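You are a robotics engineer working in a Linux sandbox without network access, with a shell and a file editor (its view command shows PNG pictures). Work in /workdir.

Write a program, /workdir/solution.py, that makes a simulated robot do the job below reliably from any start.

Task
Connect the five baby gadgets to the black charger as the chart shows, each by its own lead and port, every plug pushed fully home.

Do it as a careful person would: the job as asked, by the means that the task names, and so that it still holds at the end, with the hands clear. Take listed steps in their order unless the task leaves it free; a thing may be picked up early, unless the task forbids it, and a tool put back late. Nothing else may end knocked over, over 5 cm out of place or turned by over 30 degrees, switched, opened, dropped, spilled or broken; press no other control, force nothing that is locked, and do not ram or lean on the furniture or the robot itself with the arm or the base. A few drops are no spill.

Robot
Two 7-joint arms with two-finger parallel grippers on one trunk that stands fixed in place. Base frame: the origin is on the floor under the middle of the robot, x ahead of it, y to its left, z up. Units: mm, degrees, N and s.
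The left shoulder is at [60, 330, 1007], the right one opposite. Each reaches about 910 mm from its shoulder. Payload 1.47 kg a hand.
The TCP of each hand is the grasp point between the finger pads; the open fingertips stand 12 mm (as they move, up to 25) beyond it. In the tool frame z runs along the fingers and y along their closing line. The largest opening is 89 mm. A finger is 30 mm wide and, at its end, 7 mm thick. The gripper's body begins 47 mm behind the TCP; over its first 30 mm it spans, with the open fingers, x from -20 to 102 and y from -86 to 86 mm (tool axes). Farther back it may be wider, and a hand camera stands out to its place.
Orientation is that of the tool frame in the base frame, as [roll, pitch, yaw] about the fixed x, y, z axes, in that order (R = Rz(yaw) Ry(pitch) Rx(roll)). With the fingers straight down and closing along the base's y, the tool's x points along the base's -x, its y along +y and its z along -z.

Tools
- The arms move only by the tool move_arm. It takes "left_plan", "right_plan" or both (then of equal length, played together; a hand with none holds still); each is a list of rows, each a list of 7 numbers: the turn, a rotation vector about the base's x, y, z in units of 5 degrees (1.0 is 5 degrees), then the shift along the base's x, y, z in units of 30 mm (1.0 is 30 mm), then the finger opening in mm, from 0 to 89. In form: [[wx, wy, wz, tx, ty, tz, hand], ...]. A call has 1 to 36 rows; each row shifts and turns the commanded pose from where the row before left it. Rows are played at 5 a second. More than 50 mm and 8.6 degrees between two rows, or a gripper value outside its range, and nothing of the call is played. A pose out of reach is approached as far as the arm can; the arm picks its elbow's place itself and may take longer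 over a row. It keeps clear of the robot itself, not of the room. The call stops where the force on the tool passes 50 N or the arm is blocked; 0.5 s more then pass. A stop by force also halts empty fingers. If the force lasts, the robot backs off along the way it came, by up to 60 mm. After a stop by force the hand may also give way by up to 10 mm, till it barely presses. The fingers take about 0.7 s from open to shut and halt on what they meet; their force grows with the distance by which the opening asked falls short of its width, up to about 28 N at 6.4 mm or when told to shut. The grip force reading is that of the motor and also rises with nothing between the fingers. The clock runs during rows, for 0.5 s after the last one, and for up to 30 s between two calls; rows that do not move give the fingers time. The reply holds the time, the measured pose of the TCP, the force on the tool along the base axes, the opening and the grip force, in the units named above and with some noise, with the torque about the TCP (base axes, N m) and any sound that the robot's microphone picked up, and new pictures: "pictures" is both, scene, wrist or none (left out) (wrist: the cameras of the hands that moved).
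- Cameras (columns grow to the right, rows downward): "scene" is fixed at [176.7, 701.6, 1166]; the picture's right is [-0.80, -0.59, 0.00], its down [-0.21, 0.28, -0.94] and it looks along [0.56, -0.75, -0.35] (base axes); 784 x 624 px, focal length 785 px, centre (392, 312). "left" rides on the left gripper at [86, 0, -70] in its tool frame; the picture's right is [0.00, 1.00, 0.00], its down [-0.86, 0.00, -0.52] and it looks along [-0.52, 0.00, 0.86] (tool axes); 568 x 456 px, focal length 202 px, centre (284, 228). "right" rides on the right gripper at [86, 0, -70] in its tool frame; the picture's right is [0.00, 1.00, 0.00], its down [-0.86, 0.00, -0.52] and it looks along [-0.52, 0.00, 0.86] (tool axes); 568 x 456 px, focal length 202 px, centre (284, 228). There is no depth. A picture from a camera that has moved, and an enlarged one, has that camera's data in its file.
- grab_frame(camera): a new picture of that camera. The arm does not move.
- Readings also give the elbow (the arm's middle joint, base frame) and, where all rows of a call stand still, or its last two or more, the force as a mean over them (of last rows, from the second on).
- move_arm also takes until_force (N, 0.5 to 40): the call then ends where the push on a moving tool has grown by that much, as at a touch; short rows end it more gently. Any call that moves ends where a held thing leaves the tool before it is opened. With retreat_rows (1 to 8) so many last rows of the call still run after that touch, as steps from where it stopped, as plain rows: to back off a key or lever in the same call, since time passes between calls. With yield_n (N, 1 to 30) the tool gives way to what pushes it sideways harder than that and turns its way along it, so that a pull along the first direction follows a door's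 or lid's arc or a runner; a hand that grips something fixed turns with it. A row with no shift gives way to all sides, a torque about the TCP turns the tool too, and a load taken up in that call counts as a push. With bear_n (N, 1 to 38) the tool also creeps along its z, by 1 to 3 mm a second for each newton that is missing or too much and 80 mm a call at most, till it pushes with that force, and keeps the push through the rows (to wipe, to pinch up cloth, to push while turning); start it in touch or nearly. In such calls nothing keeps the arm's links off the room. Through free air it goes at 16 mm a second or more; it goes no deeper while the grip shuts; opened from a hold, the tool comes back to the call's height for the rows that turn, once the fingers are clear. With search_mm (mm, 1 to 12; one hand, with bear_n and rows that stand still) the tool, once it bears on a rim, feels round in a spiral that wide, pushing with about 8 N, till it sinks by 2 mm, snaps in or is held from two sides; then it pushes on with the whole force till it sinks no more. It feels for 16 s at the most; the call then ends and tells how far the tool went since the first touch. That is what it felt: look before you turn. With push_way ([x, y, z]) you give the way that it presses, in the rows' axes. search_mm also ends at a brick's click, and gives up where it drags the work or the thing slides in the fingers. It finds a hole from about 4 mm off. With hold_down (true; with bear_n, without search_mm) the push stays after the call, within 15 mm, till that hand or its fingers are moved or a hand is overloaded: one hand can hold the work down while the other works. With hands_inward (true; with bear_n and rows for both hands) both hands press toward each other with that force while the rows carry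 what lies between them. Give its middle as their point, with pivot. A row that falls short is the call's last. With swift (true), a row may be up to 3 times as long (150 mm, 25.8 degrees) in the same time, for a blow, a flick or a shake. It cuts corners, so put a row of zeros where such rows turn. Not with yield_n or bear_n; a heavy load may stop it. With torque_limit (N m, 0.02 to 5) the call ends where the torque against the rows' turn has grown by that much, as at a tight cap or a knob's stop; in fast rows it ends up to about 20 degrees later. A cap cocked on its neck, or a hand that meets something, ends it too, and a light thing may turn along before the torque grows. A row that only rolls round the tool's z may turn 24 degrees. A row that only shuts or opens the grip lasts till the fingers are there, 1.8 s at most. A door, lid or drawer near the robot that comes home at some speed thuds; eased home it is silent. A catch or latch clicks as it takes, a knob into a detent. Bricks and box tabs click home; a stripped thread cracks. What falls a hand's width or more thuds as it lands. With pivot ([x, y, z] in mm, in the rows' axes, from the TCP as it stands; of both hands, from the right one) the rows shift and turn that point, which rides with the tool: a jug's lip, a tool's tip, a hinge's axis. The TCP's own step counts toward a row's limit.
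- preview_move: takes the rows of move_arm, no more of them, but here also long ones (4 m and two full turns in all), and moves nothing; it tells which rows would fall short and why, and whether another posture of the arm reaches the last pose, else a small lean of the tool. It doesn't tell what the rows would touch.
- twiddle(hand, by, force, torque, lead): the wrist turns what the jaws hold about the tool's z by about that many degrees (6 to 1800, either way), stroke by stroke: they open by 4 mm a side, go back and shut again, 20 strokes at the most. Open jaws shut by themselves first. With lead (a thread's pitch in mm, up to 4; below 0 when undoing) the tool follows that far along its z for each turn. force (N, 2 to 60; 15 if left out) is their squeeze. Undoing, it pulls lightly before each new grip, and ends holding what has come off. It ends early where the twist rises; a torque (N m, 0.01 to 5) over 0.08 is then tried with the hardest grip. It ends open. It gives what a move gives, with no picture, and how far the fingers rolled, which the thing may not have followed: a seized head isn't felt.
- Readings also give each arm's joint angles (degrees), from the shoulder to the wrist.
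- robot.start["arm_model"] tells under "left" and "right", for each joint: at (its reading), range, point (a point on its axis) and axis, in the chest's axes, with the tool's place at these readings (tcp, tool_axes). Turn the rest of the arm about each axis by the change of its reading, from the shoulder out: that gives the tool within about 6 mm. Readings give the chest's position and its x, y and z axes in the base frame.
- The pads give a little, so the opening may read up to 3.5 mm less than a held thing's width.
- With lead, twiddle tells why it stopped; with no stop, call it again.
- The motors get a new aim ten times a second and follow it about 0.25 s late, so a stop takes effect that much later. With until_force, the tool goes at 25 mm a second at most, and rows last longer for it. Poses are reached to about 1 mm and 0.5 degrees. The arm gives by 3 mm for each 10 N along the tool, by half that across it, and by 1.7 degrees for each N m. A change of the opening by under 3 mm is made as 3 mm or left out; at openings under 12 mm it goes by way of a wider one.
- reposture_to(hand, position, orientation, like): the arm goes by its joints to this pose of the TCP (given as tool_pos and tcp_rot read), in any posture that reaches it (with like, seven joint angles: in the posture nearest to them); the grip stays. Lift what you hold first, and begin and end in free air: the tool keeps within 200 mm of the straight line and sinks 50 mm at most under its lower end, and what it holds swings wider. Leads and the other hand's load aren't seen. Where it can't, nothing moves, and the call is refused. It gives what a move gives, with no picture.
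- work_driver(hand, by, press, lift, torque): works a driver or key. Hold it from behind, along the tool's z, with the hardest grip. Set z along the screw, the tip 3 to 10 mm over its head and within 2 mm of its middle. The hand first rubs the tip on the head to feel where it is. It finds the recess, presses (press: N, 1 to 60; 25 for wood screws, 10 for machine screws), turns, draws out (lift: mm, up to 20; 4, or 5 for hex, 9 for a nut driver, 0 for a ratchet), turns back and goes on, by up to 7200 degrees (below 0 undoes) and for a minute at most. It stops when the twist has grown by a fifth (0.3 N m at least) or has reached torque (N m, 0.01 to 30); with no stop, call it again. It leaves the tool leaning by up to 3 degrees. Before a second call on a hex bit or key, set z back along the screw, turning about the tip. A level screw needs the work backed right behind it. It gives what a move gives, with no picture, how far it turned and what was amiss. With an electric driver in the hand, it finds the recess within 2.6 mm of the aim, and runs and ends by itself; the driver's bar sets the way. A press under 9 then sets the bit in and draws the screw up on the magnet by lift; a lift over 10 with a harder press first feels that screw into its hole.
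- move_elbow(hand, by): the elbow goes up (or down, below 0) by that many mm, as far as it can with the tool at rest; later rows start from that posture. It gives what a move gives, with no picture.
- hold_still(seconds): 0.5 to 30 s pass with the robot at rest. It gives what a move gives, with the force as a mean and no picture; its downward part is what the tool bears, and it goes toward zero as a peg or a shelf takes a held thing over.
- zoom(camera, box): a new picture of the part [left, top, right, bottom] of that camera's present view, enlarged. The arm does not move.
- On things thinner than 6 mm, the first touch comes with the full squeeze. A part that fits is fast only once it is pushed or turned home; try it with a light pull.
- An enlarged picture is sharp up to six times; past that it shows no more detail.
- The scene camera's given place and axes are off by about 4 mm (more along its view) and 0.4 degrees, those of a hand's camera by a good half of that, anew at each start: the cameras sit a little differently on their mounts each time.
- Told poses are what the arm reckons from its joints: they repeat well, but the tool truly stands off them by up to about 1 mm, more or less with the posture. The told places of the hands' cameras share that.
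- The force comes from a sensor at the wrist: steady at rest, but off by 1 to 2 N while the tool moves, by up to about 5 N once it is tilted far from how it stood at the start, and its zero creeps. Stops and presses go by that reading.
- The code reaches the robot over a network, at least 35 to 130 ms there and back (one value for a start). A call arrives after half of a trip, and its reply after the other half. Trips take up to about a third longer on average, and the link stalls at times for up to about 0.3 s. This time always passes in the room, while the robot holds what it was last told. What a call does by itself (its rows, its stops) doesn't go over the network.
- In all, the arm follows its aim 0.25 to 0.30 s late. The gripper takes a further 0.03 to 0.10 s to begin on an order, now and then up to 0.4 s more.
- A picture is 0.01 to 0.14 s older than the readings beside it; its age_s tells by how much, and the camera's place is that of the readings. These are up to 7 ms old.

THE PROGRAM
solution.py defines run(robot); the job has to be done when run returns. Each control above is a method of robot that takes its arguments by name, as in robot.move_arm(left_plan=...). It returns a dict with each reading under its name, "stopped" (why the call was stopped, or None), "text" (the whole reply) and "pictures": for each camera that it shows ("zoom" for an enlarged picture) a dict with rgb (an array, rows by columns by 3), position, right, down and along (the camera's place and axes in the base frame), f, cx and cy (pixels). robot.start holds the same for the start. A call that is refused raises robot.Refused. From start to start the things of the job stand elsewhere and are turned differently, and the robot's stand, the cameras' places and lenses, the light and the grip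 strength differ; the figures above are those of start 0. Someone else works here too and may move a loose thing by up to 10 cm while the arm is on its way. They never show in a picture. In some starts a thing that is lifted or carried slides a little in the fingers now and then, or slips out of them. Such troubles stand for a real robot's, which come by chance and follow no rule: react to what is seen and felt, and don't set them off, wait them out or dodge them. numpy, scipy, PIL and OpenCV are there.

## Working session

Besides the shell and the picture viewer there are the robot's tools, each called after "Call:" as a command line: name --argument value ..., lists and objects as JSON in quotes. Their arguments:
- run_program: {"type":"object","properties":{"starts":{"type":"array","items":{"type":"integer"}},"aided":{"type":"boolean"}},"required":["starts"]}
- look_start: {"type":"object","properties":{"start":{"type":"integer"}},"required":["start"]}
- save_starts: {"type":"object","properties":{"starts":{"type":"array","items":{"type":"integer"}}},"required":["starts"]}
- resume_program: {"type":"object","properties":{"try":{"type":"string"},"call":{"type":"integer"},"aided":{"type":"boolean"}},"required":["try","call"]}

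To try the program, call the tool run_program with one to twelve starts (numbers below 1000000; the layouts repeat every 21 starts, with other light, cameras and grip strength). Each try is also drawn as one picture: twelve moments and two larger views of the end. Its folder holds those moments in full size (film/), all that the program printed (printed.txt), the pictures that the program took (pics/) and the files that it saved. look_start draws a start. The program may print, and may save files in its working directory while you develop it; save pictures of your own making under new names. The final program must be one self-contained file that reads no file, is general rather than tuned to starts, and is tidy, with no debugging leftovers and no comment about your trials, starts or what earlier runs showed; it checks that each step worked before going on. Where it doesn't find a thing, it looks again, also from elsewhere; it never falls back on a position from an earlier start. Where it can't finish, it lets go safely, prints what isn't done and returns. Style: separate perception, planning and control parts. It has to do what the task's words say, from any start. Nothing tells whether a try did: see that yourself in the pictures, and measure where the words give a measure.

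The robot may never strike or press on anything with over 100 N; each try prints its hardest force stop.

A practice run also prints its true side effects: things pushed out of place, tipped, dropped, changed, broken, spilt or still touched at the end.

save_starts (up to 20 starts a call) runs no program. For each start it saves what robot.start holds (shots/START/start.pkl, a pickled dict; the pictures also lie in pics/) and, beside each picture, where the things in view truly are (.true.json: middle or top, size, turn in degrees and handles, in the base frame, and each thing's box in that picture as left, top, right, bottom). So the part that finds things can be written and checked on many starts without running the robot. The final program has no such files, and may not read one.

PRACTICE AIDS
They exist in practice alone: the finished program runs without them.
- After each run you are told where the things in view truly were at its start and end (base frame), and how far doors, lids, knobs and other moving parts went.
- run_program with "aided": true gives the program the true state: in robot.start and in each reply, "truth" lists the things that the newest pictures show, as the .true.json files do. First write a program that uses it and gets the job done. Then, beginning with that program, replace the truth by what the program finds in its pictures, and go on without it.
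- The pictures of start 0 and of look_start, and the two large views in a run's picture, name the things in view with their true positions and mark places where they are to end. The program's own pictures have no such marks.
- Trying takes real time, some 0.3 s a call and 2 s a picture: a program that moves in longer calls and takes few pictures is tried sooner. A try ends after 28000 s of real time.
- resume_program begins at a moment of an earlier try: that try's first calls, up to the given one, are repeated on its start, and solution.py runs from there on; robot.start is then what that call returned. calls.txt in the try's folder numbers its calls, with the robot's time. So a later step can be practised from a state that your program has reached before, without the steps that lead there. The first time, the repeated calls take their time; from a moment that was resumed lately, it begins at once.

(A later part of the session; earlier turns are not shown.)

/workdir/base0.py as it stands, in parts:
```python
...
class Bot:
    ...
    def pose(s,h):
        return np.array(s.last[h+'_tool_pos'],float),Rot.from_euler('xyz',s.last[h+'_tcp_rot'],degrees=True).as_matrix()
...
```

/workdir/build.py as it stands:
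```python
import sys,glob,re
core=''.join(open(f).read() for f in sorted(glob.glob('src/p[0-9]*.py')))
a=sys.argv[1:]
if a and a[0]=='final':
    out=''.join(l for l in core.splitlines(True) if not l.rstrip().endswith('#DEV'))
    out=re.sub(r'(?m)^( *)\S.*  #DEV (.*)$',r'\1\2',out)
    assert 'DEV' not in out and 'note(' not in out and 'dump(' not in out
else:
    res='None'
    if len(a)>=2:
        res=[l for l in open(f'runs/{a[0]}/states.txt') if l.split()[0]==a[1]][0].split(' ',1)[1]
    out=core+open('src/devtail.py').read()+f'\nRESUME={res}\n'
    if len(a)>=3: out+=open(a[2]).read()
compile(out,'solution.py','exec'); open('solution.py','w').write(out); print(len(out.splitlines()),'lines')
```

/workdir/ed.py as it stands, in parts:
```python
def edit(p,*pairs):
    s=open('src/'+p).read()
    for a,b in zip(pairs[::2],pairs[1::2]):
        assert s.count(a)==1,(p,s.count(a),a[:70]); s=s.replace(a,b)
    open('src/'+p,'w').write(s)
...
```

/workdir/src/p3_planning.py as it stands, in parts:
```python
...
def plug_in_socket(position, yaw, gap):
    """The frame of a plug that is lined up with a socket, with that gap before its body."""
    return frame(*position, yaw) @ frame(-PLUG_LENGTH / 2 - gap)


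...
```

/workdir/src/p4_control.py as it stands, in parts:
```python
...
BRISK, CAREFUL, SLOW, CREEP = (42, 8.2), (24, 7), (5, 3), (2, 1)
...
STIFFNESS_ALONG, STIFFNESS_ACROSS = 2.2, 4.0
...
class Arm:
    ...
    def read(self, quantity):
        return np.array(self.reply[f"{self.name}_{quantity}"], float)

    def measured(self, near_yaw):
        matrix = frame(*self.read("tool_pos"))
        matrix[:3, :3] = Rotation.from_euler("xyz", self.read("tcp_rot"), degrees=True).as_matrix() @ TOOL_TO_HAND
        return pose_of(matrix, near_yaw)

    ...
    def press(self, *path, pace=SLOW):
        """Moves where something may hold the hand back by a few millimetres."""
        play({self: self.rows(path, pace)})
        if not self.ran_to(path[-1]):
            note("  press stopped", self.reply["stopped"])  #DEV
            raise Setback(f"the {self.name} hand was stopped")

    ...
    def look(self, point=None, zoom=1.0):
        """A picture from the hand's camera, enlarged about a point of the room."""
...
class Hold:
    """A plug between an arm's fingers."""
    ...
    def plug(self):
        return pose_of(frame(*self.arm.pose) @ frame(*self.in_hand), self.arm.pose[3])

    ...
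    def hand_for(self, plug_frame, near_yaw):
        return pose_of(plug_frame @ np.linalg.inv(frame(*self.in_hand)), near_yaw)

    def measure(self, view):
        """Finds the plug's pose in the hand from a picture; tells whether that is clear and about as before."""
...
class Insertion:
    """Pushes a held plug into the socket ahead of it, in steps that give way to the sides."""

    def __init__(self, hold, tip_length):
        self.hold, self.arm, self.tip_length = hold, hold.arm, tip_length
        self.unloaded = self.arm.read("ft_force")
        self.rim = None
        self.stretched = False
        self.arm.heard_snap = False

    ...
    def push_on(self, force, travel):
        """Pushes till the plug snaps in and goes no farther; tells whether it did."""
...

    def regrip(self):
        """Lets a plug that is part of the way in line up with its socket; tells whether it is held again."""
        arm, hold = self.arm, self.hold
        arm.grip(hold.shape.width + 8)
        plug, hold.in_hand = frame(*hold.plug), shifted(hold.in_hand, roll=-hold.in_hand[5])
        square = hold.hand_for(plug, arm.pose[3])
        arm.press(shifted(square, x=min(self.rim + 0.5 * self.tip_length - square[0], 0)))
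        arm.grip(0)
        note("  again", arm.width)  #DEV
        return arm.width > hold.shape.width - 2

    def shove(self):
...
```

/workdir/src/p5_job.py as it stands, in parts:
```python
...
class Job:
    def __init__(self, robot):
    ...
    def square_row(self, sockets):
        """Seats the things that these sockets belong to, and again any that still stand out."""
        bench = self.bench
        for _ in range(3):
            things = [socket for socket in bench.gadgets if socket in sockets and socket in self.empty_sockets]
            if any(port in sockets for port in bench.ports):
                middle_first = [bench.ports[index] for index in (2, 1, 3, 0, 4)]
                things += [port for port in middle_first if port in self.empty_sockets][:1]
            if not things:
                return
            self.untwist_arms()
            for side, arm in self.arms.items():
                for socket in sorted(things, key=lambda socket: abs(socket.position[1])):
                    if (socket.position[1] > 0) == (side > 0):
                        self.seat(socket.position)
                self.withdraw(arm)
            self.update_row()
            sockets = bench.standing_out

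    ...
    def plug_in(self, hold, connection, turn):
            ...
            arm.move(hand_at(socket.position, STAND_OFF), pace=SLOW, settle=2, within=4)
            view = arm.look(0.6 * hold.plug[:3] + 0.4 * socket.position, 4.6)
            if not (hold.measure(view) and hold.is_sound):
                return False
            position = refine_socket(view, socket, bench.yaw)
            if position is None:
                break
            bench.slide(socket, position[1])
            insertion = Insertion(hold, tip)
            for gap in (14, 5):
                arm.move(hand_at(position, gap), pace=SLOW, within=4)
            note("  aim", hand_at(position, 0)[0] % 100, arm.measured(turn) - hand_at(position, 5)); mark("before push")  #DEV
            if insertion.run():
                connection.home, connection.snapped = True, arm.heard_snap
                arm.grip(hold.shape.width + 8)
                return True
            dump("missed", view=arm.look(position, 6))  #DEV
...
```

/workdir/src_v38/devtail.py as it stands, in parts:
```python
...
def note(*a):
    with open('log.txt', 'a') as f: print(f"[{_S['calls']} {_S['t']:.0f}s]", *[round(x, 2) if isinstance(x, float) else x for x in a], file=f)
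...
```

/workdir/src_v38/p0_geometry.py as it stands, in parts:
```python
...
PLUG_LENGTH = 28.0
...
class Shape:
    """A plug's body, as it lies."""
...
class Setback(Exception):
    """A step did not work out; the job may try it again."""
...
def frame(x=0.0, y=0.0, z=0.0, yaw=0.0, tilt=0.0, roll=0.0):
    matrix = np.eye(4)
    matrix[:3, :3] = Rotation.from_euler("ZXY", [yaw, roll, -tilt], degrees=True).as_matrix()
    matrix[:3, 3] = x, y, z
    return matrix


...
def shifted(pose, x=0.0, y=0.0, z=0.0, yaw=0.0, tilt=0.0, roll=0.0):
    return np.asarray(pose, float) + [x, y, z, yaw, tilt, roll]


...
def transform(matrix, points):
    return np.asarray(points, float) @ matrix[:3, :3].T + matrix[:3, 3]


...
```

```bash
cd /workdir && grep -n "\[33[0-9] \|\[34[0-9] \|\[32[0-9] \|\[31[5-9] " runs/039_start1024/log.txt | cut -c1-520 | head -50; echo; cat runs/041_start1024/log.txt | cut -c1-420 | head -40; cat runs/042_start1024/log.txt | cut -c1-300
```

```text
139:[319 481s]   held 18.9 was [  6.6  -0.  -24.9  -0.   -8.    9.3] is [  6.6  -0.  -24.8   0.   -7.8   8.5] 0.93
140:[319 481s]     dump 30 held
141:[319 481s]   socket 1 [ 0.  -1.6 -0.7] 0.92
142:[321 484s]   aim 50.33 [-0.2 -0.5  0.1 -0.1  0.2 -0. ]
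143:[321 484s]   @ before push
144:[327 489s]   adv 1.5 47.6/0/0,-0 49.9/0/0,-0 52.0/0/0,0 54.5/0/0,-0 56.5/-0/0,-0 56.7/2/-0,-1
145:[329 491s]   adv 12 57.4/4/-1,-2 58.9/8/2,1
146:[339 500s]   adv 32.0 59.4/11/3,1 60.7/14/4,2 61.8/17/4,3 62.0/19/4,3 63.9/18/2,2 64.3/23/4,3 64.3/26/4,4 64.5/28/4,3 64.8/31/3,2 64.8/35/5,5
147:[340 502s]   push False  e65.0/3/-0,0 18.9
148:[342 504s]   stuck False e65.0/3/-0,0 e64.4/-2/-2,-2 e64.3/1/-0,-0
149:[343 504s]     dump 31 missed
150:[346 507s]   held 18.9 was [  6.6  -0.  -24.8   0.   -7.8   8.5] is [  6.5   0.  -25.2   0.   -8.8   8.2] 0.99
151:[346 507s]     dump 32 held
152:[346 507s]   socket 21 [-0.  10.2 -1.7] 0.52
153:[346 507s] PRINT socket missed
154:[346 507s]   lay down [565.3 -96.4 746.3  90.5   0.    0. ]
155:[348 514s]   carry stopped [583.1 -55.8 823.   46.1   8.1  -7.7] [ 0.5  1.1 -5.9] 18.5 stopped in row 9 (left hand): the force on the tool changed by as much as was asked; the commanded pose now lies on the row's line, as far along as the tool got
156:[349 515s]   carry stopped [581.9 -61.3 823.5  52.3   8.7  -8. ] [ 1.   0.6 -4.9] 18.5 stopped in row 3 (left hand): the force on the tool changed by as much as was asked; the commanded pose now lies on the row's line, as far along as the tool got

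[0 0s] start [664.   -7.2 802.6  -2.3   4.7  -7.6] 18.5 [-2.4  0.3  0.5]
[3 507s]   again 17.8
[10 514s]   press stopped stopped in row 1 (left hand): the held thing left the tool; the commanded pose is now the measured one
[10 514s] Traceback (most recent call last):
  File "solution.py", line 2446, in run
    try: _run(p)
         ~~~~^^^
  File "solution.py", line 2391, in run
    job.work()
    ~~~~~~~~^^
  File "solution.py", line 2468, in _stuck_work
    r = ins.run(); note('result', r, arm.heard_snap, arm.pose)
  File "solution.py", line 1818, in run
    if self.push_on(HARDEST_GRIPPED_PUSH, self.tip_length + 20):
       ~~~~~~~~~~~~^^^^^^^^^^^^^^^^^^^^^^^^^^^^^^^^^^^^^^^^^^^^
  File "solution.py", line 2466, in push_on
    return n[0] > 1 and real(*a)
                        ~~~~^^^^
  File "solution.py", line 1778, in push_on
    self.advance(force, travel)
    ~~~~~~~~~~~~^^^^^^^^^^^^^^^
  File "solution.py", line 1750, in advance
    self.step(2.2)
    ~~~~~~~~~^^^^^
  File "solution.py", line 1737, in step
    self.arm.press(shifted(self.arm.pose, ahead, *give))
    ~~~~~~~~~~~~~~^^^^^^^^^^^^^^^^^^^^^^^^^^^^^^^^^^^^^^
  File "solution.py", line 1599, in press
    raise Setback(f"the {self.name} hand was stopped")
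<run_path>.Setback: the left hand was stopped

[0 0s] start [664.   -7.2 802.6  -2.3   4.7  -7.6] 18.5 [-2.4  0.3  0.5] [0.  0.1 0. ]
[1 0s]   held 18.5 was [  6.6   0.  -24.8   0.   -7.8   8.5] is [  4.9   0.  -26.1   0.   -7.2   4.7] 0.91
[1 0s]     dump 1 held
[1 0s] False [670.9 -10.9 777.2  -1.9  -2.5  -2.9] 4.16
[2 506s]   short right [ 600. -130.  800.   60.   55.    0.] [  11.7 -169.8   88.8  -20.2  -23.4   -0.2] None [-0.4  1.   0.4] [ -78.8   90.1   97.9  122.4  -88.3   65.2 -175.6]
[3 506s]   short right [ 600. -130.  800.   60.   55.    0.] [  11.8 -169.8   88.8  -20.2  -23.4   -0.2] None [-0.5  0.8  0.4] [ -78.8   90.1   97.9  122.4  -88.3   65.2 -175.6]
[3 506s] Traceback (most recent call last):
  File "solution.py", line 2446, in run
    try: _run(p)
         ~~~~^^^
  File "solution.py", line 2391, in run
    job.work()
    ~~~~~~~~^^
  File "solution.py", line 2465, in _w
    r.move(np.array([600, -230, 850, 60, 50, 0.]), np.array([600, -130, 800, 60, 55, 0.]))
    ~~~~~~^^^^^^^^^^^^^^^^^^^^^^^^^^^^^^^^^^^^^^^^^^^^^^^^^^^^^^^^^^^^^^^^^^^^^^^^^^^^^^^^
  File "solution.py", line 1592, in move
    raise Setback(f"the {self.name} hand did not get where it should")
<run_path>.Setback: the right hand did not get where it should
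```

```bash
cd /workdir && grep -n "def refine_socket" -A32 src/p2_scene.py src/p1_perception.py | cut -c1-150; grep -n "def plug_in_socket" -A10 src/*.py; grep -n "TIP_LENGTH\|STAND_OFF\|PLUG_LENGTH =" src/p0*.py src/p1*.py src/p2*.py src/p3*.py; sed -n 330,345p runs/039_start1024/calls.txt | cut -c1-200
```

```text
src/p2_scene.py:285:def refine_socket(view, socket, yaw):
src/p2_scene.py-286-    """The socket's exact place on its gadget's face, or None if the picture doesn't show it near there."""
src/p2_scene.py-287-    image = darkness_field(view)
src/p2_scene.py-288-    fits = []
src/p2_scene.py-289-    for up, aside in product((0, -4, -8), (0, 4, -4, 8, -8, 12, -12)):
src/p2_scene.py-290-        expected = (*(socket.position + (0, aside, up)), yaw, 0, 0)
src/p2_scene.py-291-        fits.append(fit_outline(socket_outline(socket.kind), [view], [image], expected,
src/p2_scene.py-292-                                (0.05, 3, 2, 0.05, 0.05, 0.05), (2.5, 1.5, 0.8, 0.6)))
src/p2_scene.py-293-        if fits[-1][1] > 0.85:
src/p2_scene.py-294-            break
src/p2_scene.py-295-    pose, support = max(fits, key=lambda fit: fit[1])
src/p2_scene.py-296-    note("  socket", len(fits), pose[:3] - socket.position, support)  #DEV
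src/p2_scene.py-297-    # Its height can't have changed: if it seems lower, then the gadget stands nearer.
src/p2_scene.py-298-    height = np.clip(pose[2], socket.position[2] - 1.5, socket.position[2] + 1.5)
src/p2_scene.py-299-    return view.on_plane(view.project(pose[:3]), 2, height) if support > 0.78 else None
src/p2_scene.py-300-
src/p2_scene.py-301-
src/p2_scene.py-302-def ink_of(picture):
src/p2_scene.py-303-    """How strongly each pixel belongs to dark writing."""
src/p2_scene.py-304-    grey = picture.max(axis=2)
src/p2_scene.py-305-    return 1 - grey / np.maximum(cv2.morphologyEx(grey, cv2.MORPH_CLOSE, np.ones((15, 15), np.uint8)), 1)
src/p2_scene.py-306-
src/p2_scene.py-307-
src/p2_scene.py-308-def cropped_word(ink):
src/p2_scene.py-309-    strokes = np.abs(np.diff(ink, axis=1)).sum(axis=1)
src/p2_scene.py-310-    rows = np.flatnonzero(strokes >= 0.45 * strokes.max())
src/p2_scene.py-311-    peaks = ink[rows[0]:rows[-1] + 1].max(axis=0)
src/p2_scene.py-312-    columns = np.flatnonzero(peaks >= 0.55 * np.percentile(peaks, 80))
src/p2_scene.py-313-    return ink[max(rows[0] - 4, 0):rows[-1] + 5, columns[0]:columns[-1] + 1]
src/p2_scene.py-314-
src/p2_scene.py-315-
src/p2_scene.py-316-def face_text(view, position):
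src/p2_scene.py-317-    """The strip of a gadget's face that bears its name."""
src/p3_planning.py:662:def plug_in_socket(position, yaw, gap):
src/p3_planning.py-663-    """The frame of a plug that is lined up with a socket, with that gap before its body."""
src/p3_planning.py-664-    return frame(*position, yaw) @ frame(-PLUG_LENGTH / 2 - gap)
src/p3_planning.py-665-
src/p3_planning.py-666-
src/p3_planning.py-667-def unwound_yaw(lead, connection, yaw):
src/p3_planning.py-668-    """The plug's yaw, counted so that turning it to zero lays its cord in a plain bow."""
src/p3_planning.py-669-    return unwrap(yaw, 45 * np.sign(connection.seat[1] - lead.other(connection).seat[1]))
src/p3_planning.py-670-
src/p3_planning.py-671-
src/p3_planning.py-672-def strain(side, pose):
src/p0_geometry.py:33:PLUG_LENGTH = 28.0
src/p0_geometry.py:42:TIP_LENGTH = {"port": 9.0, "flat": 6.5, "round": 10.0}
src/p3_planning.py:540:STAND_OFF = 30.0
src/p3_planning.py:703:    goals = [plug_in_socket(socket.position, bench.yaw, gap) for gap in (STAND_OFF + 10, -PUSH_STRAIN)]
330 492.0 s move_arm
331 492.9 s move_arm
332 493.7 s move_arm
333 494.6 s move_arm
334 495.5 s move_arm
335 496.4 s move_arm
336 497.2 s move_arm
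337 498.1 s move_arm
338 499.0 s move_arm
339 499.9 s move_arm
340 501.6 s move_arm
341 502.6 s move_arm
342 503.5 s move_arm
343 503.7 s zoom
344 505.2 s move_arm
345 507.3 s move_arm
```

```bash
cd /workdir && cat > e_stuck.py <<'EOF'

def _setup(self):
    arm = self.arms[1]; arm.opening = 0
    arm.pose = shifted(arm.measured(0), x=1 / STIFFNESS_ALONG)
    hold = Hold(arm, 'red', Shape('large'), np.array([6.6, 0, -24.8, 0, -7.8, 8.5]))
    ins = Insertion(hold, 9.0); ins.unloaded = ins.unloaded + (3, 0, 0); ins.trace = []; ins.rim = 656.7
    note('start', arm.pose, arm.width, arm.read('ft_force'), arm.read('ft_torque'))
    return arm, hold, ins
def _w(self):
    arm, hold, ins = _setup(self)
    for k in range(3):
        hold.measure(arm.look(hold.plug[:3], 4.6)); note(hold.plug)
        tip = transform(frame(*hold.plug), (PLUG_LENGTH / 2 + 9, 0, 0))
        arm.press(hold.hand_for(plug_in_socket(tip, self.bench.yaw, 9), arm.pose[3]), pace=CREEP)
        note('straight', arm.pose, arm.measured(0), arm.read('ft_force'), arm.read('ft_torque'))
        if ins.push_on(32, 29): break
    hold.measure(arm.look(hold.plug[:3], 4.6)); note(hold.plug)
Job.work = _w
Job.finish = lambda self: None
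EOF
python build.py 039_start1024 296 e_stuck.py
```

```text
2471 lines
```

Call:
resume_program --try "039_start1024" --call 340

```text
start 1024: the program ran to its end; ended at 512 s after 11 calls; force stops 0; side effects: chg red lead a is still touched; picture: runs/043_start1024/film.png
truly, at the start (base frame, mm): yellow lead middle [630.0, 201.0, 743.0]; large yellow plug middle [625.0, 53.0, 746.0], turned 178.0 degrees; small yellow plug middle [635.0, 347.0, 746.0], turned -2.0 degrees; blue lead middle [577.0, 80.0, 743.0]; large blue plug middle [576.0, -132.0, 746.0], turned 176.0 degrees; small blue plug middle [564.0, 292.0, 746.0], turned 3.0 degrees; green lead middle [596.0, 9.0, 744.0]; large green plug middle [539.0, 211.0, 746.0], turned 27.0 degrees; small green plug middle [598.0, -199.0, 746.0], turned 172.0 degrees; red lead middle [633.0, -242.0, 743.0]; large red plug middle [628.0, -95.0, 746.0], turned 2.0 degrees; small red plug middle [637.0, -390.0, 746.0], turned -178.0 degrees; purple lead middle [522.0, -187.0, 743.0]; large purple plug middle [519.0, 36.0, 746.0], turned 1.0 degrees; small purple plug middle [525.0, -408.0, 746.0], turned -179.0 degrees; sound machine middle [711.0, 204.0, 781.0], turned -90.0 degrees
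truly, at the end (base frame, mm): yellow lead middle [596.0, 158.0, 767.0]; large yellow plug middle [674.0, 105.0, 777.0], turned -90.0 degrees; small yellow plug middle [673.0, 204.0, 777.0], turned -90.0 degrees; blue lead middle [581.0, 190.0, 757.0]; large blue plug middle [674.0, 67.0, 777.0], turned -90.0 degrees; small blue plug middle [675.0, 315.0, 777.0], turned -90.0 degrees; green lead middle [529.0, 221.0, 743.0]; small green plug middle [556.0, 12.0, 746.0], turned -172.0 degrees; red lead middle [582.0, -90.0, 755.0]; large red plug middle [674.0, -9.0, 778.0], turned -90.0 degrees; small red plug middle [579.0, -226.0, 746.0], turned -162.0 degrees; purple lead middle [522.0, -187.0, 743.0]; large purple plug middle [519.0, 36.0, 746.0], turned 1.0 degrees; small purple plug middle [525.0, -408.0, 746.0], turned -179.0 degrees; five-port charger middle [727.0, 29.0, 777.0], turned -90.0 degrees; milk warmer middle [727.0, -133.0, 806.0], turned -90.0 degrees
```

```bash
cd /workdir && cat runs/043_start1024/log.txt | cut -c1-300
```

```text
[0 0s] start [664.   -7.2 802.6  -2.3   4.7  -7.6] 18.5 [-2.4  0.3  0.5] [0.  0.1 0. ]
[1 0s]   held 18.5 was [  6.6   0.  -24.8   0.   -7.8   8.5] is [  4.9   0.  -26.1   0.   -7.2   4.8] 0.93
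[1 0s]     dump 1 held
[1 0s] [670.8 -10.9 777.2  -1.9  -2.4  -2.8]
[2 504s] straight [662.7  -9.4 801.4  -0.8   7.2  -4.8] [662.3  -9.6 801.5  -0.6   7.3  -4.7] [-5.4  1.4  1. ] [0.  0.1 0. ]
[8 509s]   adv 32 62.4/10/2,2 62.6/14/4,4 64.0/14/3,3 65.1/17/4,3 65.3/19/3,3 69.0/15/2,1*
[10 511s]   push True  69.1/19/2,2* e69.0/4/0,-0 18.5
[11 511s]   held 18.5 was [  4.9   0.  -26.1   0.   -7.2   4.8] is [  4.7   0.  -26.3  -0.   -7.2   4.6] 0.9
[11 511s]     dump 2 held
[11 511s] [677.2 -11.3 776.5  -0.2  -0.8  -0.1]
```

```bash
cd /workdir && cat ed.py && python - <<'EOF'
from ed import *
edit('p4_control.py',
'''    def __init__(self, hold, tip_length):
        self.hold, self.arm, self.tip_length = hold, hold.arm, tip_length
''','''    def __init__(self, hold, tip_length, yaw):
        self.hold, self.arm, self.tip_length, self.yaw = hold, hold.arm, tip_length, yaw
''',
'''    def regrip(self):
        """Lets a plug that is part of the way in line up with its socket; tells whether it is held again."""
''','''    def straighten(self):
        """Turns a plug that jams part of the way in about its tip, till it is in line with its socket."""
        arm, hold = self.arm, self.hold
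        hold.measure(arm.look(hold.plug[:3], 4.6))
        tip = transform(frame(*hold.plug), (PLUG_LENGTH / 2 + self.tip_length, 0, 0))
        arm.press(hold.hand_for(plug_in_socket(tip, self.yaw, self.tip_length), arm.pose[3]), pace=CREEP)

    def regrip(self):
        """Lets a plug that is part of the way in line up with its socket, and takes it farther back."""
''',
'''        return arm.width > hold.shape.width - 2
''','''        if arm.width < hold.shape.width - 2:
            raise Setback("it did not stay in its socket")
''',
'''        for _ in range(3):
            if not self.regrip():
                raise Setback("it did not stay in its socket")
            if self.push_on''','''        for remedy in (self.straighten, self.straighten, self.regrip, self.regrip):
            remedy()
            if self.push_on''')
edit('p5_job.py','Insertion(hold, tip)','Insertion(hold, tip, bench.yaw)')
EOF
sed -n '/^class Insertion/,$p' src/p4_control.py | tail -45; cat src/p0_geometry.py
```

```text
def edit(p,*pairs):
    s=open('src/'+p).read()
    for a,b in zip(pairs[::2],pairs[1::2]):
        assert s.count(a)==1,(p,s.count(a),a[:70]); s=s.replace(a,b)
    open('src/'+p,'w').write(s)
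def between(p,a,b,new):
    s=open('src/'+p).read(); i=s.index(a); j=s.index(b,i) if b else len(s)
    open('src/'+p,'w').write(s[:i]+new+s[j:])
                break
        self.ease(1)
        note("  push", self.arm.heard_snap, "", *self.trace, self.arm.width)  #DEV
        return self.arm.heard_snap

    def straighten(self):
        """Turns a plug that jams part of the way in about its tip, till it is in line with its socket."""
        arm, hold = self.arm, self.hold
        hold.measure(arm.look(hold.plug[:3], 4.6))
        tip = transform(frame(*hold.plug), (PLUG_LENGTH / 2 + self.tip_length, 0, 0))
        arm.press(hold.hand_for(plug_in_socket(tip, self.yaw, self.tip_length), arm.pose[3]), pace=CREEP)

    def regrip(self):
        """Lets a plug that is part of the way in line up with its socket, and takes it farther back."""
        arm, hold = self.arm, self.hold
        arm.grip(hold.shape.width + 8)
        plug, hold.in_hand = frame(*hold.plug), shifted(hold.in_hand, roll=-hold.in_hand[5])
        square = hold.hand_for(plug, arm.pose[3])
        arm.press(shifted(square, x=min(self.rim + 0.5 * self.tip_length - square[0], 0)))
        arm.grip(0)
        note("  again", arm.width)  #DEV
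        if arm.width < hold.shape.width - 2:
            raise Setback("it did not stay in its socket")

    def shove(self):
        """Lets go of a plug that is part of the way in, and pushes it on from behind."""
        arm = self.arm
        arm.grip(arm.width + 8)
        arm.press(shifted(arm.pose, x=-PLUG_LENGTH - 9, z=-1 - self.hold.fingertip[2]))
        arm.grip(SLEEVE_THICKNESS + 2)
        return self.push_on(HARDEST_SHOVE, 30)

    def run(self):
        """Pushes the plug in; tells whether the socket has it now. Only a snap says that it is fully home."""
        if not self.find_opening():
            return False
        if self.push_on(HARDEST_GRIPPED_PUSH, self.tip_length + 20):
            return True
        # Drawing the plug back now would take the gadget along.
        for remedy in (self.straighten, self.straighten, self.regrip, self.regrip):
            remedy()
            if self.push_on(HARDEST_GRIPPED_PUSH, self.tip_length + 20):
                return True
        self.shove()
        return True
"""Connects five gadgets to a charger, each by the lead and the port that the chart names.

Units are mm, degrees and N. A pose is (x, y, z, yaw, tilt, roll). In a hand's own frame x points
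the way a held plug points, y along the closing line and z up the fingers; in a plug's own frame
x points to its metal tip and z up.
"""
from dataclasses import dataclass, field
from functools import cache, reduce
from itertools import permutations, product

import cv2
import numpy as np
from scipy.optimize import linear_sum_assignment
from scipy.spatial import cKDTree
from scipy.spatial.transform import Rotation


# ---------------------------------------------------------------------------------------------
# Geometry and dimensions
# ---------------------------------------------------------------------------------------------

TOOL_TO_HAND = np.diag([-1.0, 1.0, -1.0])
CAMERA_MOUNT = np.array([[0.0, 0.8563, 0.5165, -85.5],
                         [1.0, 0.0, 0.0, 0.0],
                         [0.0, 0.5165, -0.8563, 70.0],
                         [0.0, 0.0, 0.0, 1.0]])
PICTURE_SIZE = np.array([568, 456])
WIDE_OPEN = 89.0
FINGER_REACH = 24.7
FINGER_HALF_WIDTH = 15.0
FINGER_THICKNESS = 7.0

PLUG_LENGTH = 28.0
PLUG_THICKNESS = 12.0
PLUG_WIDTH = {"large": 18.0, "small": 14.0}
PLUG_ROUNDING = 1.8
CORD_THICKNESS = 4.0
SLEEVE_THICKNESS = 7.2
SOCKET_HEIGHT = 37.0
PORT_PITCH = 38.0
SOCKET_SIZE = {"port": (13.0, 5.5), "flat": (9.0, 3.4), "round": (6.3, 6.3)}
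TIP_LENGTH = {"port": 9.0, "flat": 6.5, "round": 10.0}


@dataclass(frozen=True)
class Shape:
    """A plug's body, as it lies."""
    size: str
    on_side: bool = False

    @property
    def width(self):
        return PLUG_THICKNESS if self.on_side else PLUG_WIDTH[self.size]

    @property
    def height(self):
        return PLUG_WIDTH[self.size] if self.on_side else PLUG_THICKNESS


class Setback(Exception):
    """A step did not work out; the job may try it again."""


class OutOfReach(Setback):
    """Neither arm can follow a path."""


class Caught(Setback):
    """A lead has caught on something, which it may have moved."""


def frame(x=0.0, y=0.0, z=0.0, yaw=0.0, tilt=0.0, roll=0.0):
    matrix = np.eye(4)
    matrix[:3, :3] = Rotation.from_euler("ZXY", [yaw, roll, -tilt], degrees=True).as_matrix()
    matrix[:3, 3] = x, y, z
    return matrix


def unwrap(angle, near, period=360.0):
    return near + (angle - near + period / 2) % period - period / 2


def pose_of(matrix, near_yaw=0.0):
    yaw, roll, pitch = Rotation.from_matrix(matrix[:3, :3]).as_euler("ZXY", degrees=True)
    return np.array([*matrix[:3, 3], unwrap(yaw, near_yaw), -pitch, roll])


def shifted(pose, x=0.0, y=0.0, z=0.0, yaw=0.0, tilt=0.0, roll=0.0):
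    return np.asarray(pose, float) + [x, y, z, yaw, tilt, roll]


def advanced(pose, ahead, up=0.0):
    """The pose, moved level along its own heading, and up."""
    return shifted(pose, *(ahead * frame(yaw=pose[3])[:2, 0]), up)


def transform(matrix, points):
    return np.asarray(points, float) @ matrix[:3, :3].T + matrix[:3, 3]


def unit(vectors):
    return vectors / np.linalg.norm(vectors, axis=-1, keepdims=True)


def disc(diameter):
    size = int(diameter) // 2 * 2 + 1
    return cv2.getStructuringElement(cv2.MORPH_ELLIPSE, (size, size))
```

```bash
cd /workdir && cat src/p1_perception.py
```

```text
# ---------------------------------------------------------------------------------------------
# Perception: pictures and outlines
# ---------------------------------------------------------------------------------------------

# Hue, half width of the hue window, least saturation.
LEAD_COLOURS = {"yellow": (52, 16, 0.58), "red": (2, 14, 0.53), "green": (114, 30, 0.30),
                "blue": (214, 24, 0.27), "purple": (290, 40, 0.25)}
# Mixes of red, green and blue that are high on a lead of that colour and low on all around it.
COLOUR_CONTRAST = {"yellow": (0.1, 0.9, -1.0), "red": (1.0, -1.0, 0.0), "green": (-0.8, 1.0, -0.2),
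                   "blue": (-0.8, -0.2, 1.0), "purple": (0.2, -1.0, 0.8)}


@dataclass
class View:
    """A picture with the frames of its camera and of the hand that carries it."""
    rgb: np.ndarray
    camera: np.ndarray
    hand: np.ndarray
    focal: float
    centre: np.ndarray

    @classmethod
    def from_picture(cls, picture, correction):
        told = np.eye(4)
        axes = np.column_stack([picture["right"], picture["down"], picture["along"]])
        told[:3, :3] = Rotation.from_matrix(axes).as_matrix()
        told[:3, 3] = picture["position"]
        hand = told @ np.linalg.inv(CAMERA_MOUNT)
        return cls(np.asarray(picture["rgb"]), hand @ correction @ CAMERA_MOUNT, hand,
                   float(picture["f"]), np.array([picture["cx"], picture["cy"]], float))

    @property
    def eye(self):
        return self.camera[:3, 3]

    def from_hand(self):
        """The same view, in the hand's own frame."""
        return View(self.rgb, np.linalg.inv(self.hand) @ self.camera, np.eye(4), self.focal, self.centre)

    def depth(self, points):
        return (np.asarray(points, float) - self.eye) @ self.camera[:3, 2]

    def project(self, points):
        local = (np.asarray(points, float) - self.eye) @ self.camera[:3, :3]
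        return self.centre + self.focal * local[..., :2] / np.maximum(local[..., 2:], 1.0)

    def shows(self, points, margin=2):
        pixels = self.project(points)
        return np.all((pixels > margin) & (pixels < PICTURE_SIZE - margin), axis=-1)

    def ray(self, pixels):
        slopes = (np.asarray(pixels, float) - self.centre) / self.focal
        return slopes @ self.camera[:3, :2].T + self.camera[:3, 2]

    def on_plane(self, pixels, axis, level):
        """Where the pixels' rays meet the plane on which the given coordinate equals level."""
        rays = self.ray(pixels)
        return self.eye + rays * ((level - self.eye[axis]) / rays[..., axis])[..., None]

    def smooth(self, sigma=0.9):
        return cv2.GaussianBlur(self.rgb.astype(np.float32), (0, 0), sigma)


def sample(image, pixels):
    spots = (pixels - 0.5).astype(np.float32)
    return cv2.remap(image, spots[..., 0], spots[..., 1], cv2.INTER_LINEAR, borderMode=cv2.BORDER_REPLICATE)


def triangulate(sightings):
    """The point nearest to the rays of (view, pixel) pairs."""
    across = [np.eye(3) - np.outer(ray, ray) for ray in (unit(v.ray(pixel)) for v, pixel in sightings)]
    return np.linalg.solve(sum(across), sum(a @ v.eye for a, (v, _) in zip(across, sightings)))


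def unburnt(rgb):
    """The colours, with a guess at how much brighter they truly are where the camera has cut them off."""
    return rgb + np.float32([90, 45, 110]) * np.clip((rgb - 248) / 6, 0, 1)


def hsv(rgb):
    return cv2.split(cv2.cvtColor(rgb.astype(np.float32) / 255, cv2.COLOR_RGB2HSV))


def colour_masks(rgb, leniency=1.0):
    hue, saturation, value = hsv(rgb)
    masks = {}
    for colour, (middle, window, least) in LEAD_COLOURS.items():
        masks[colour] = ((np.abs(unwrap(hue, middle) - middle) < window) & (saturation > least * leniency)
                         & (saturation * value > 0.2 * least * leniency))
    return masks


def colour_field(view, colour):
    """An image that steps down at the outline of a plug of that colour."""
    rgb = view.smooth(1.2)
    return rgb @ np.float32(COLOUR_CONTRAST[colour]) / (0.5 * rgb.max(axis=2) + 50)


def darkness_field(view):
    return -np.log(view.smooth(1.2).max(axis=2) + 40)


def match_edges(view, image, points, tangents, outward, reach):
    """Looks across each model edge for the image's steepest step down, within reach (mm)."""
    pixels = view.project(points)
    along = unit(view.project(points + 0.1 * tangents) - pixels)
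    normals = np.stack([-along[:, 1], along[:, 0]], axis=1)
    normals *= np.sign(np.sum((view.project(points + 0.1 * outward) - pixels) * normals, axis=1))[:, None]
    scale = view.focal / view.depth(points)
    offsets = np.linspace(-reach, reach, 81)[None, :] * scale[:, None]
    profiles = sample(image, pixels[:, None] + normals[:, None] * offsets[..., None])
    drop = -np.gradient(profiles, axis=1) / (offsets[:, 1:2] - offsets[:, :1])
    best = np.argmax(drop * (1 - 0.4 * np.linspace(-1, 1, 81) ** 2), axis=1)
    rows = np.arange(len(best))
    strength = drop[rows, best] * (view.shows(points, 4) & (best > 0) & (best < 80))
    weights = np.clip(strength / max(0.5 * np.percentile(strength, 80), 0.008) - 0.25, 0, 1)
    return pixels + normals * offsets[rows, best][:, None], normals / scale[:, None], weights


def fit_outline(edges_from, views, images, pose, spread, reaches, start=None):
    """Fits a rigid body's pose to its outline in the views, staying within about spread of pose.

    edges_from(eye) gives the body's outline as seen from there, in the body's frame. Returns the
    pose and the share of the outline that the pictures bear out.
    """
    expected = np.asarray(pose, float)
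    pose = expected if start is None else start
    for reach in reaches:
        body = frame(*pose)
        matches = []
        for view, image in zip(views, images):
            points, tangents, outward = edges_from(transform(np.linalg.inv(body), view.eye))
            matches.append((view, points, *match_edges(view, image, transform(body, points),
                                                       tangents @ body[:3, :3].T, outward @ body[:3, :3].T, reach)))

        def gaps(candidate):
            moved = frame(*candidate)
            return np.concatenate([np.sum((view.project(transform(moved, points)) - found) * normals, axis=1)
                                   for view, points, found, normals, _ in matches])

        weights = np.concatenate([match[-1] for match in matches])
        for _ in range(4):
            gap = gaps(pose)
            trust = weights / (1 + (gap / (0.2 * reach)) ** 2) / 0.4 ** 2
            slope = np.column_stack([(gaps(pose + step) - gap) / 0.01 for step in 0.01 * np.eye(6)])
            prior = 1 / np.asarray(spread, float) ** 2
            pose = pose - np.linalg.solve(slope.T @ (slope * trust[:, None]) + np.diag(prior),
                                          slope.T @ (trust * gap) + prior * (pose - expected))
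    return pose, float(np.mean(np.exp(-(gaps(pose) / 0.35) ** 2) * (weights > 0.2)))


def points_along(segments, count):
    """Spreads points over (start, end, outward) segments; gives them with tangents and outward ways."""
    start, end, outward = (np.repeat(np.array(part, float), count, axis=0) for part in zip(*segments))
    share = np.tile((np.arange(count) + 0.5) / count, len(segments))[:, None]
    return start + share * (end - start), unit(end - start), outward


def finger_outline(opening):
    """The edges that the two wide open fingers show to their own camera."""
    segments = []
    for side in (1, -1):
        pad, end = side * opening / 2, -10.4
        back = pad + side * FINGER_THICKNESS
        segments += [((-15, pad + 3 * side, end), (-15, pad + 6 * side, end), (0, 0, -1)),
                     ((-15, back, end + 7), (-15, back, end + 1), (0, side, 0)),
                     ((10, pad, end - 1), (-11, pad, end - 1), (0, -side, 0)),
                     ((15.4, pad, end + 28), (15.4, pad, end + 7), (0, -side, 0))]
    return lambda eye: points_along(segments, 12)


def plug_outline(shape):
    """The outline of a plug's body, a box with rounded edges."""
    half = np.array([PLUG_LENGTH, shape.width, shape.height]) / 2 - PLUG_ROUNDING

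    def edges_from(eye):
        segments = []
        for axis, run in enumerate(np.eye(3)):
            first, second = np.eye(3)[[(axis + 1) % 3, (axis + 2) % 3]]
            for a, b in ((first, second), (first, -second), (-first, second), (-first, -second)):
                middle = (a + b) * half
                for normal in unit(np.cross(run, middle - eye)) * np.array([[1], [-1]]):
                    if normal @ a >= 0 and normal @ b >= 0:
                        centre = middle + PLUG_ROUNDING * normal
                        segments.append((centre - run * half, centre + run * half, normal))
        return points_along(segments, 16)
    return edges_from


def held_outline(shape):
    """The front and rear edges of a gripped plug; its sides blur with their images in the pads."""
    def edges_from(eye):
        points, tangents, outward = plug_outline(shape)(eye)
        clear = (np.abs(tangents[:, 1]) > 0.9) & ((points[:, 0] > 0) | (np.abs(points[:, 1]) > SLEEVE_THICKNESS / 2))
        return points[clear], tangents[clear], outward[clear]
    return edges_from


def socket_outline(kind):
    """The rim of a socket's opening, in a frame whose x runs into it."""
    wide, high = np.array(SOCKET_SIZE[kind]) / 2
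    if kind == "round":
        turn = np.radians(np.arange(0, 361, 30))
        corners = np.column_stack([0 * turn, wide * np.cos(turn), high * np.sin(turn)])
    else:
        corners = np.array([(0, wide, high), (0, -wide, high), (0, -wide, -high), (0, wide, -high), (0, wide, high)])
    segments = [(a, b, unit(a + b)) for a, b in zip(corners, corners[1:])]
    return lambda eye: points_along(segments, 48 // len(segments))


def camera_correction(view, opening):
    """How a hand's camera sits off its told place, from the fingers in its picture; None if unclear."""
    view = view.from_hand()
    image = darkness_field(view)
    fits = []
    for start in sorted(product((0, 5, -5), (0, 3, -3, 6, -6), (0, 4, -4, 8, -8)), key=np.linalg.norm):
        fits.append(fit_outline(finger_outline(opening), [view], [image], np.zeros(6), (4, 3, 4, 0.2, 0.05, 0.2),
                                (3, 2, 1, 0.8), start=np.array([*start, 0, 0, 0.0])))
        if fits[-1][1] > 0.85:
            break
    pose, support = max(fits, key=lambda fit: fit[1])
    note("  fingers", len(fits), support)  #DEV
    return np.linalg.inv(frame(*pose)) if support > 0.66 else None
```

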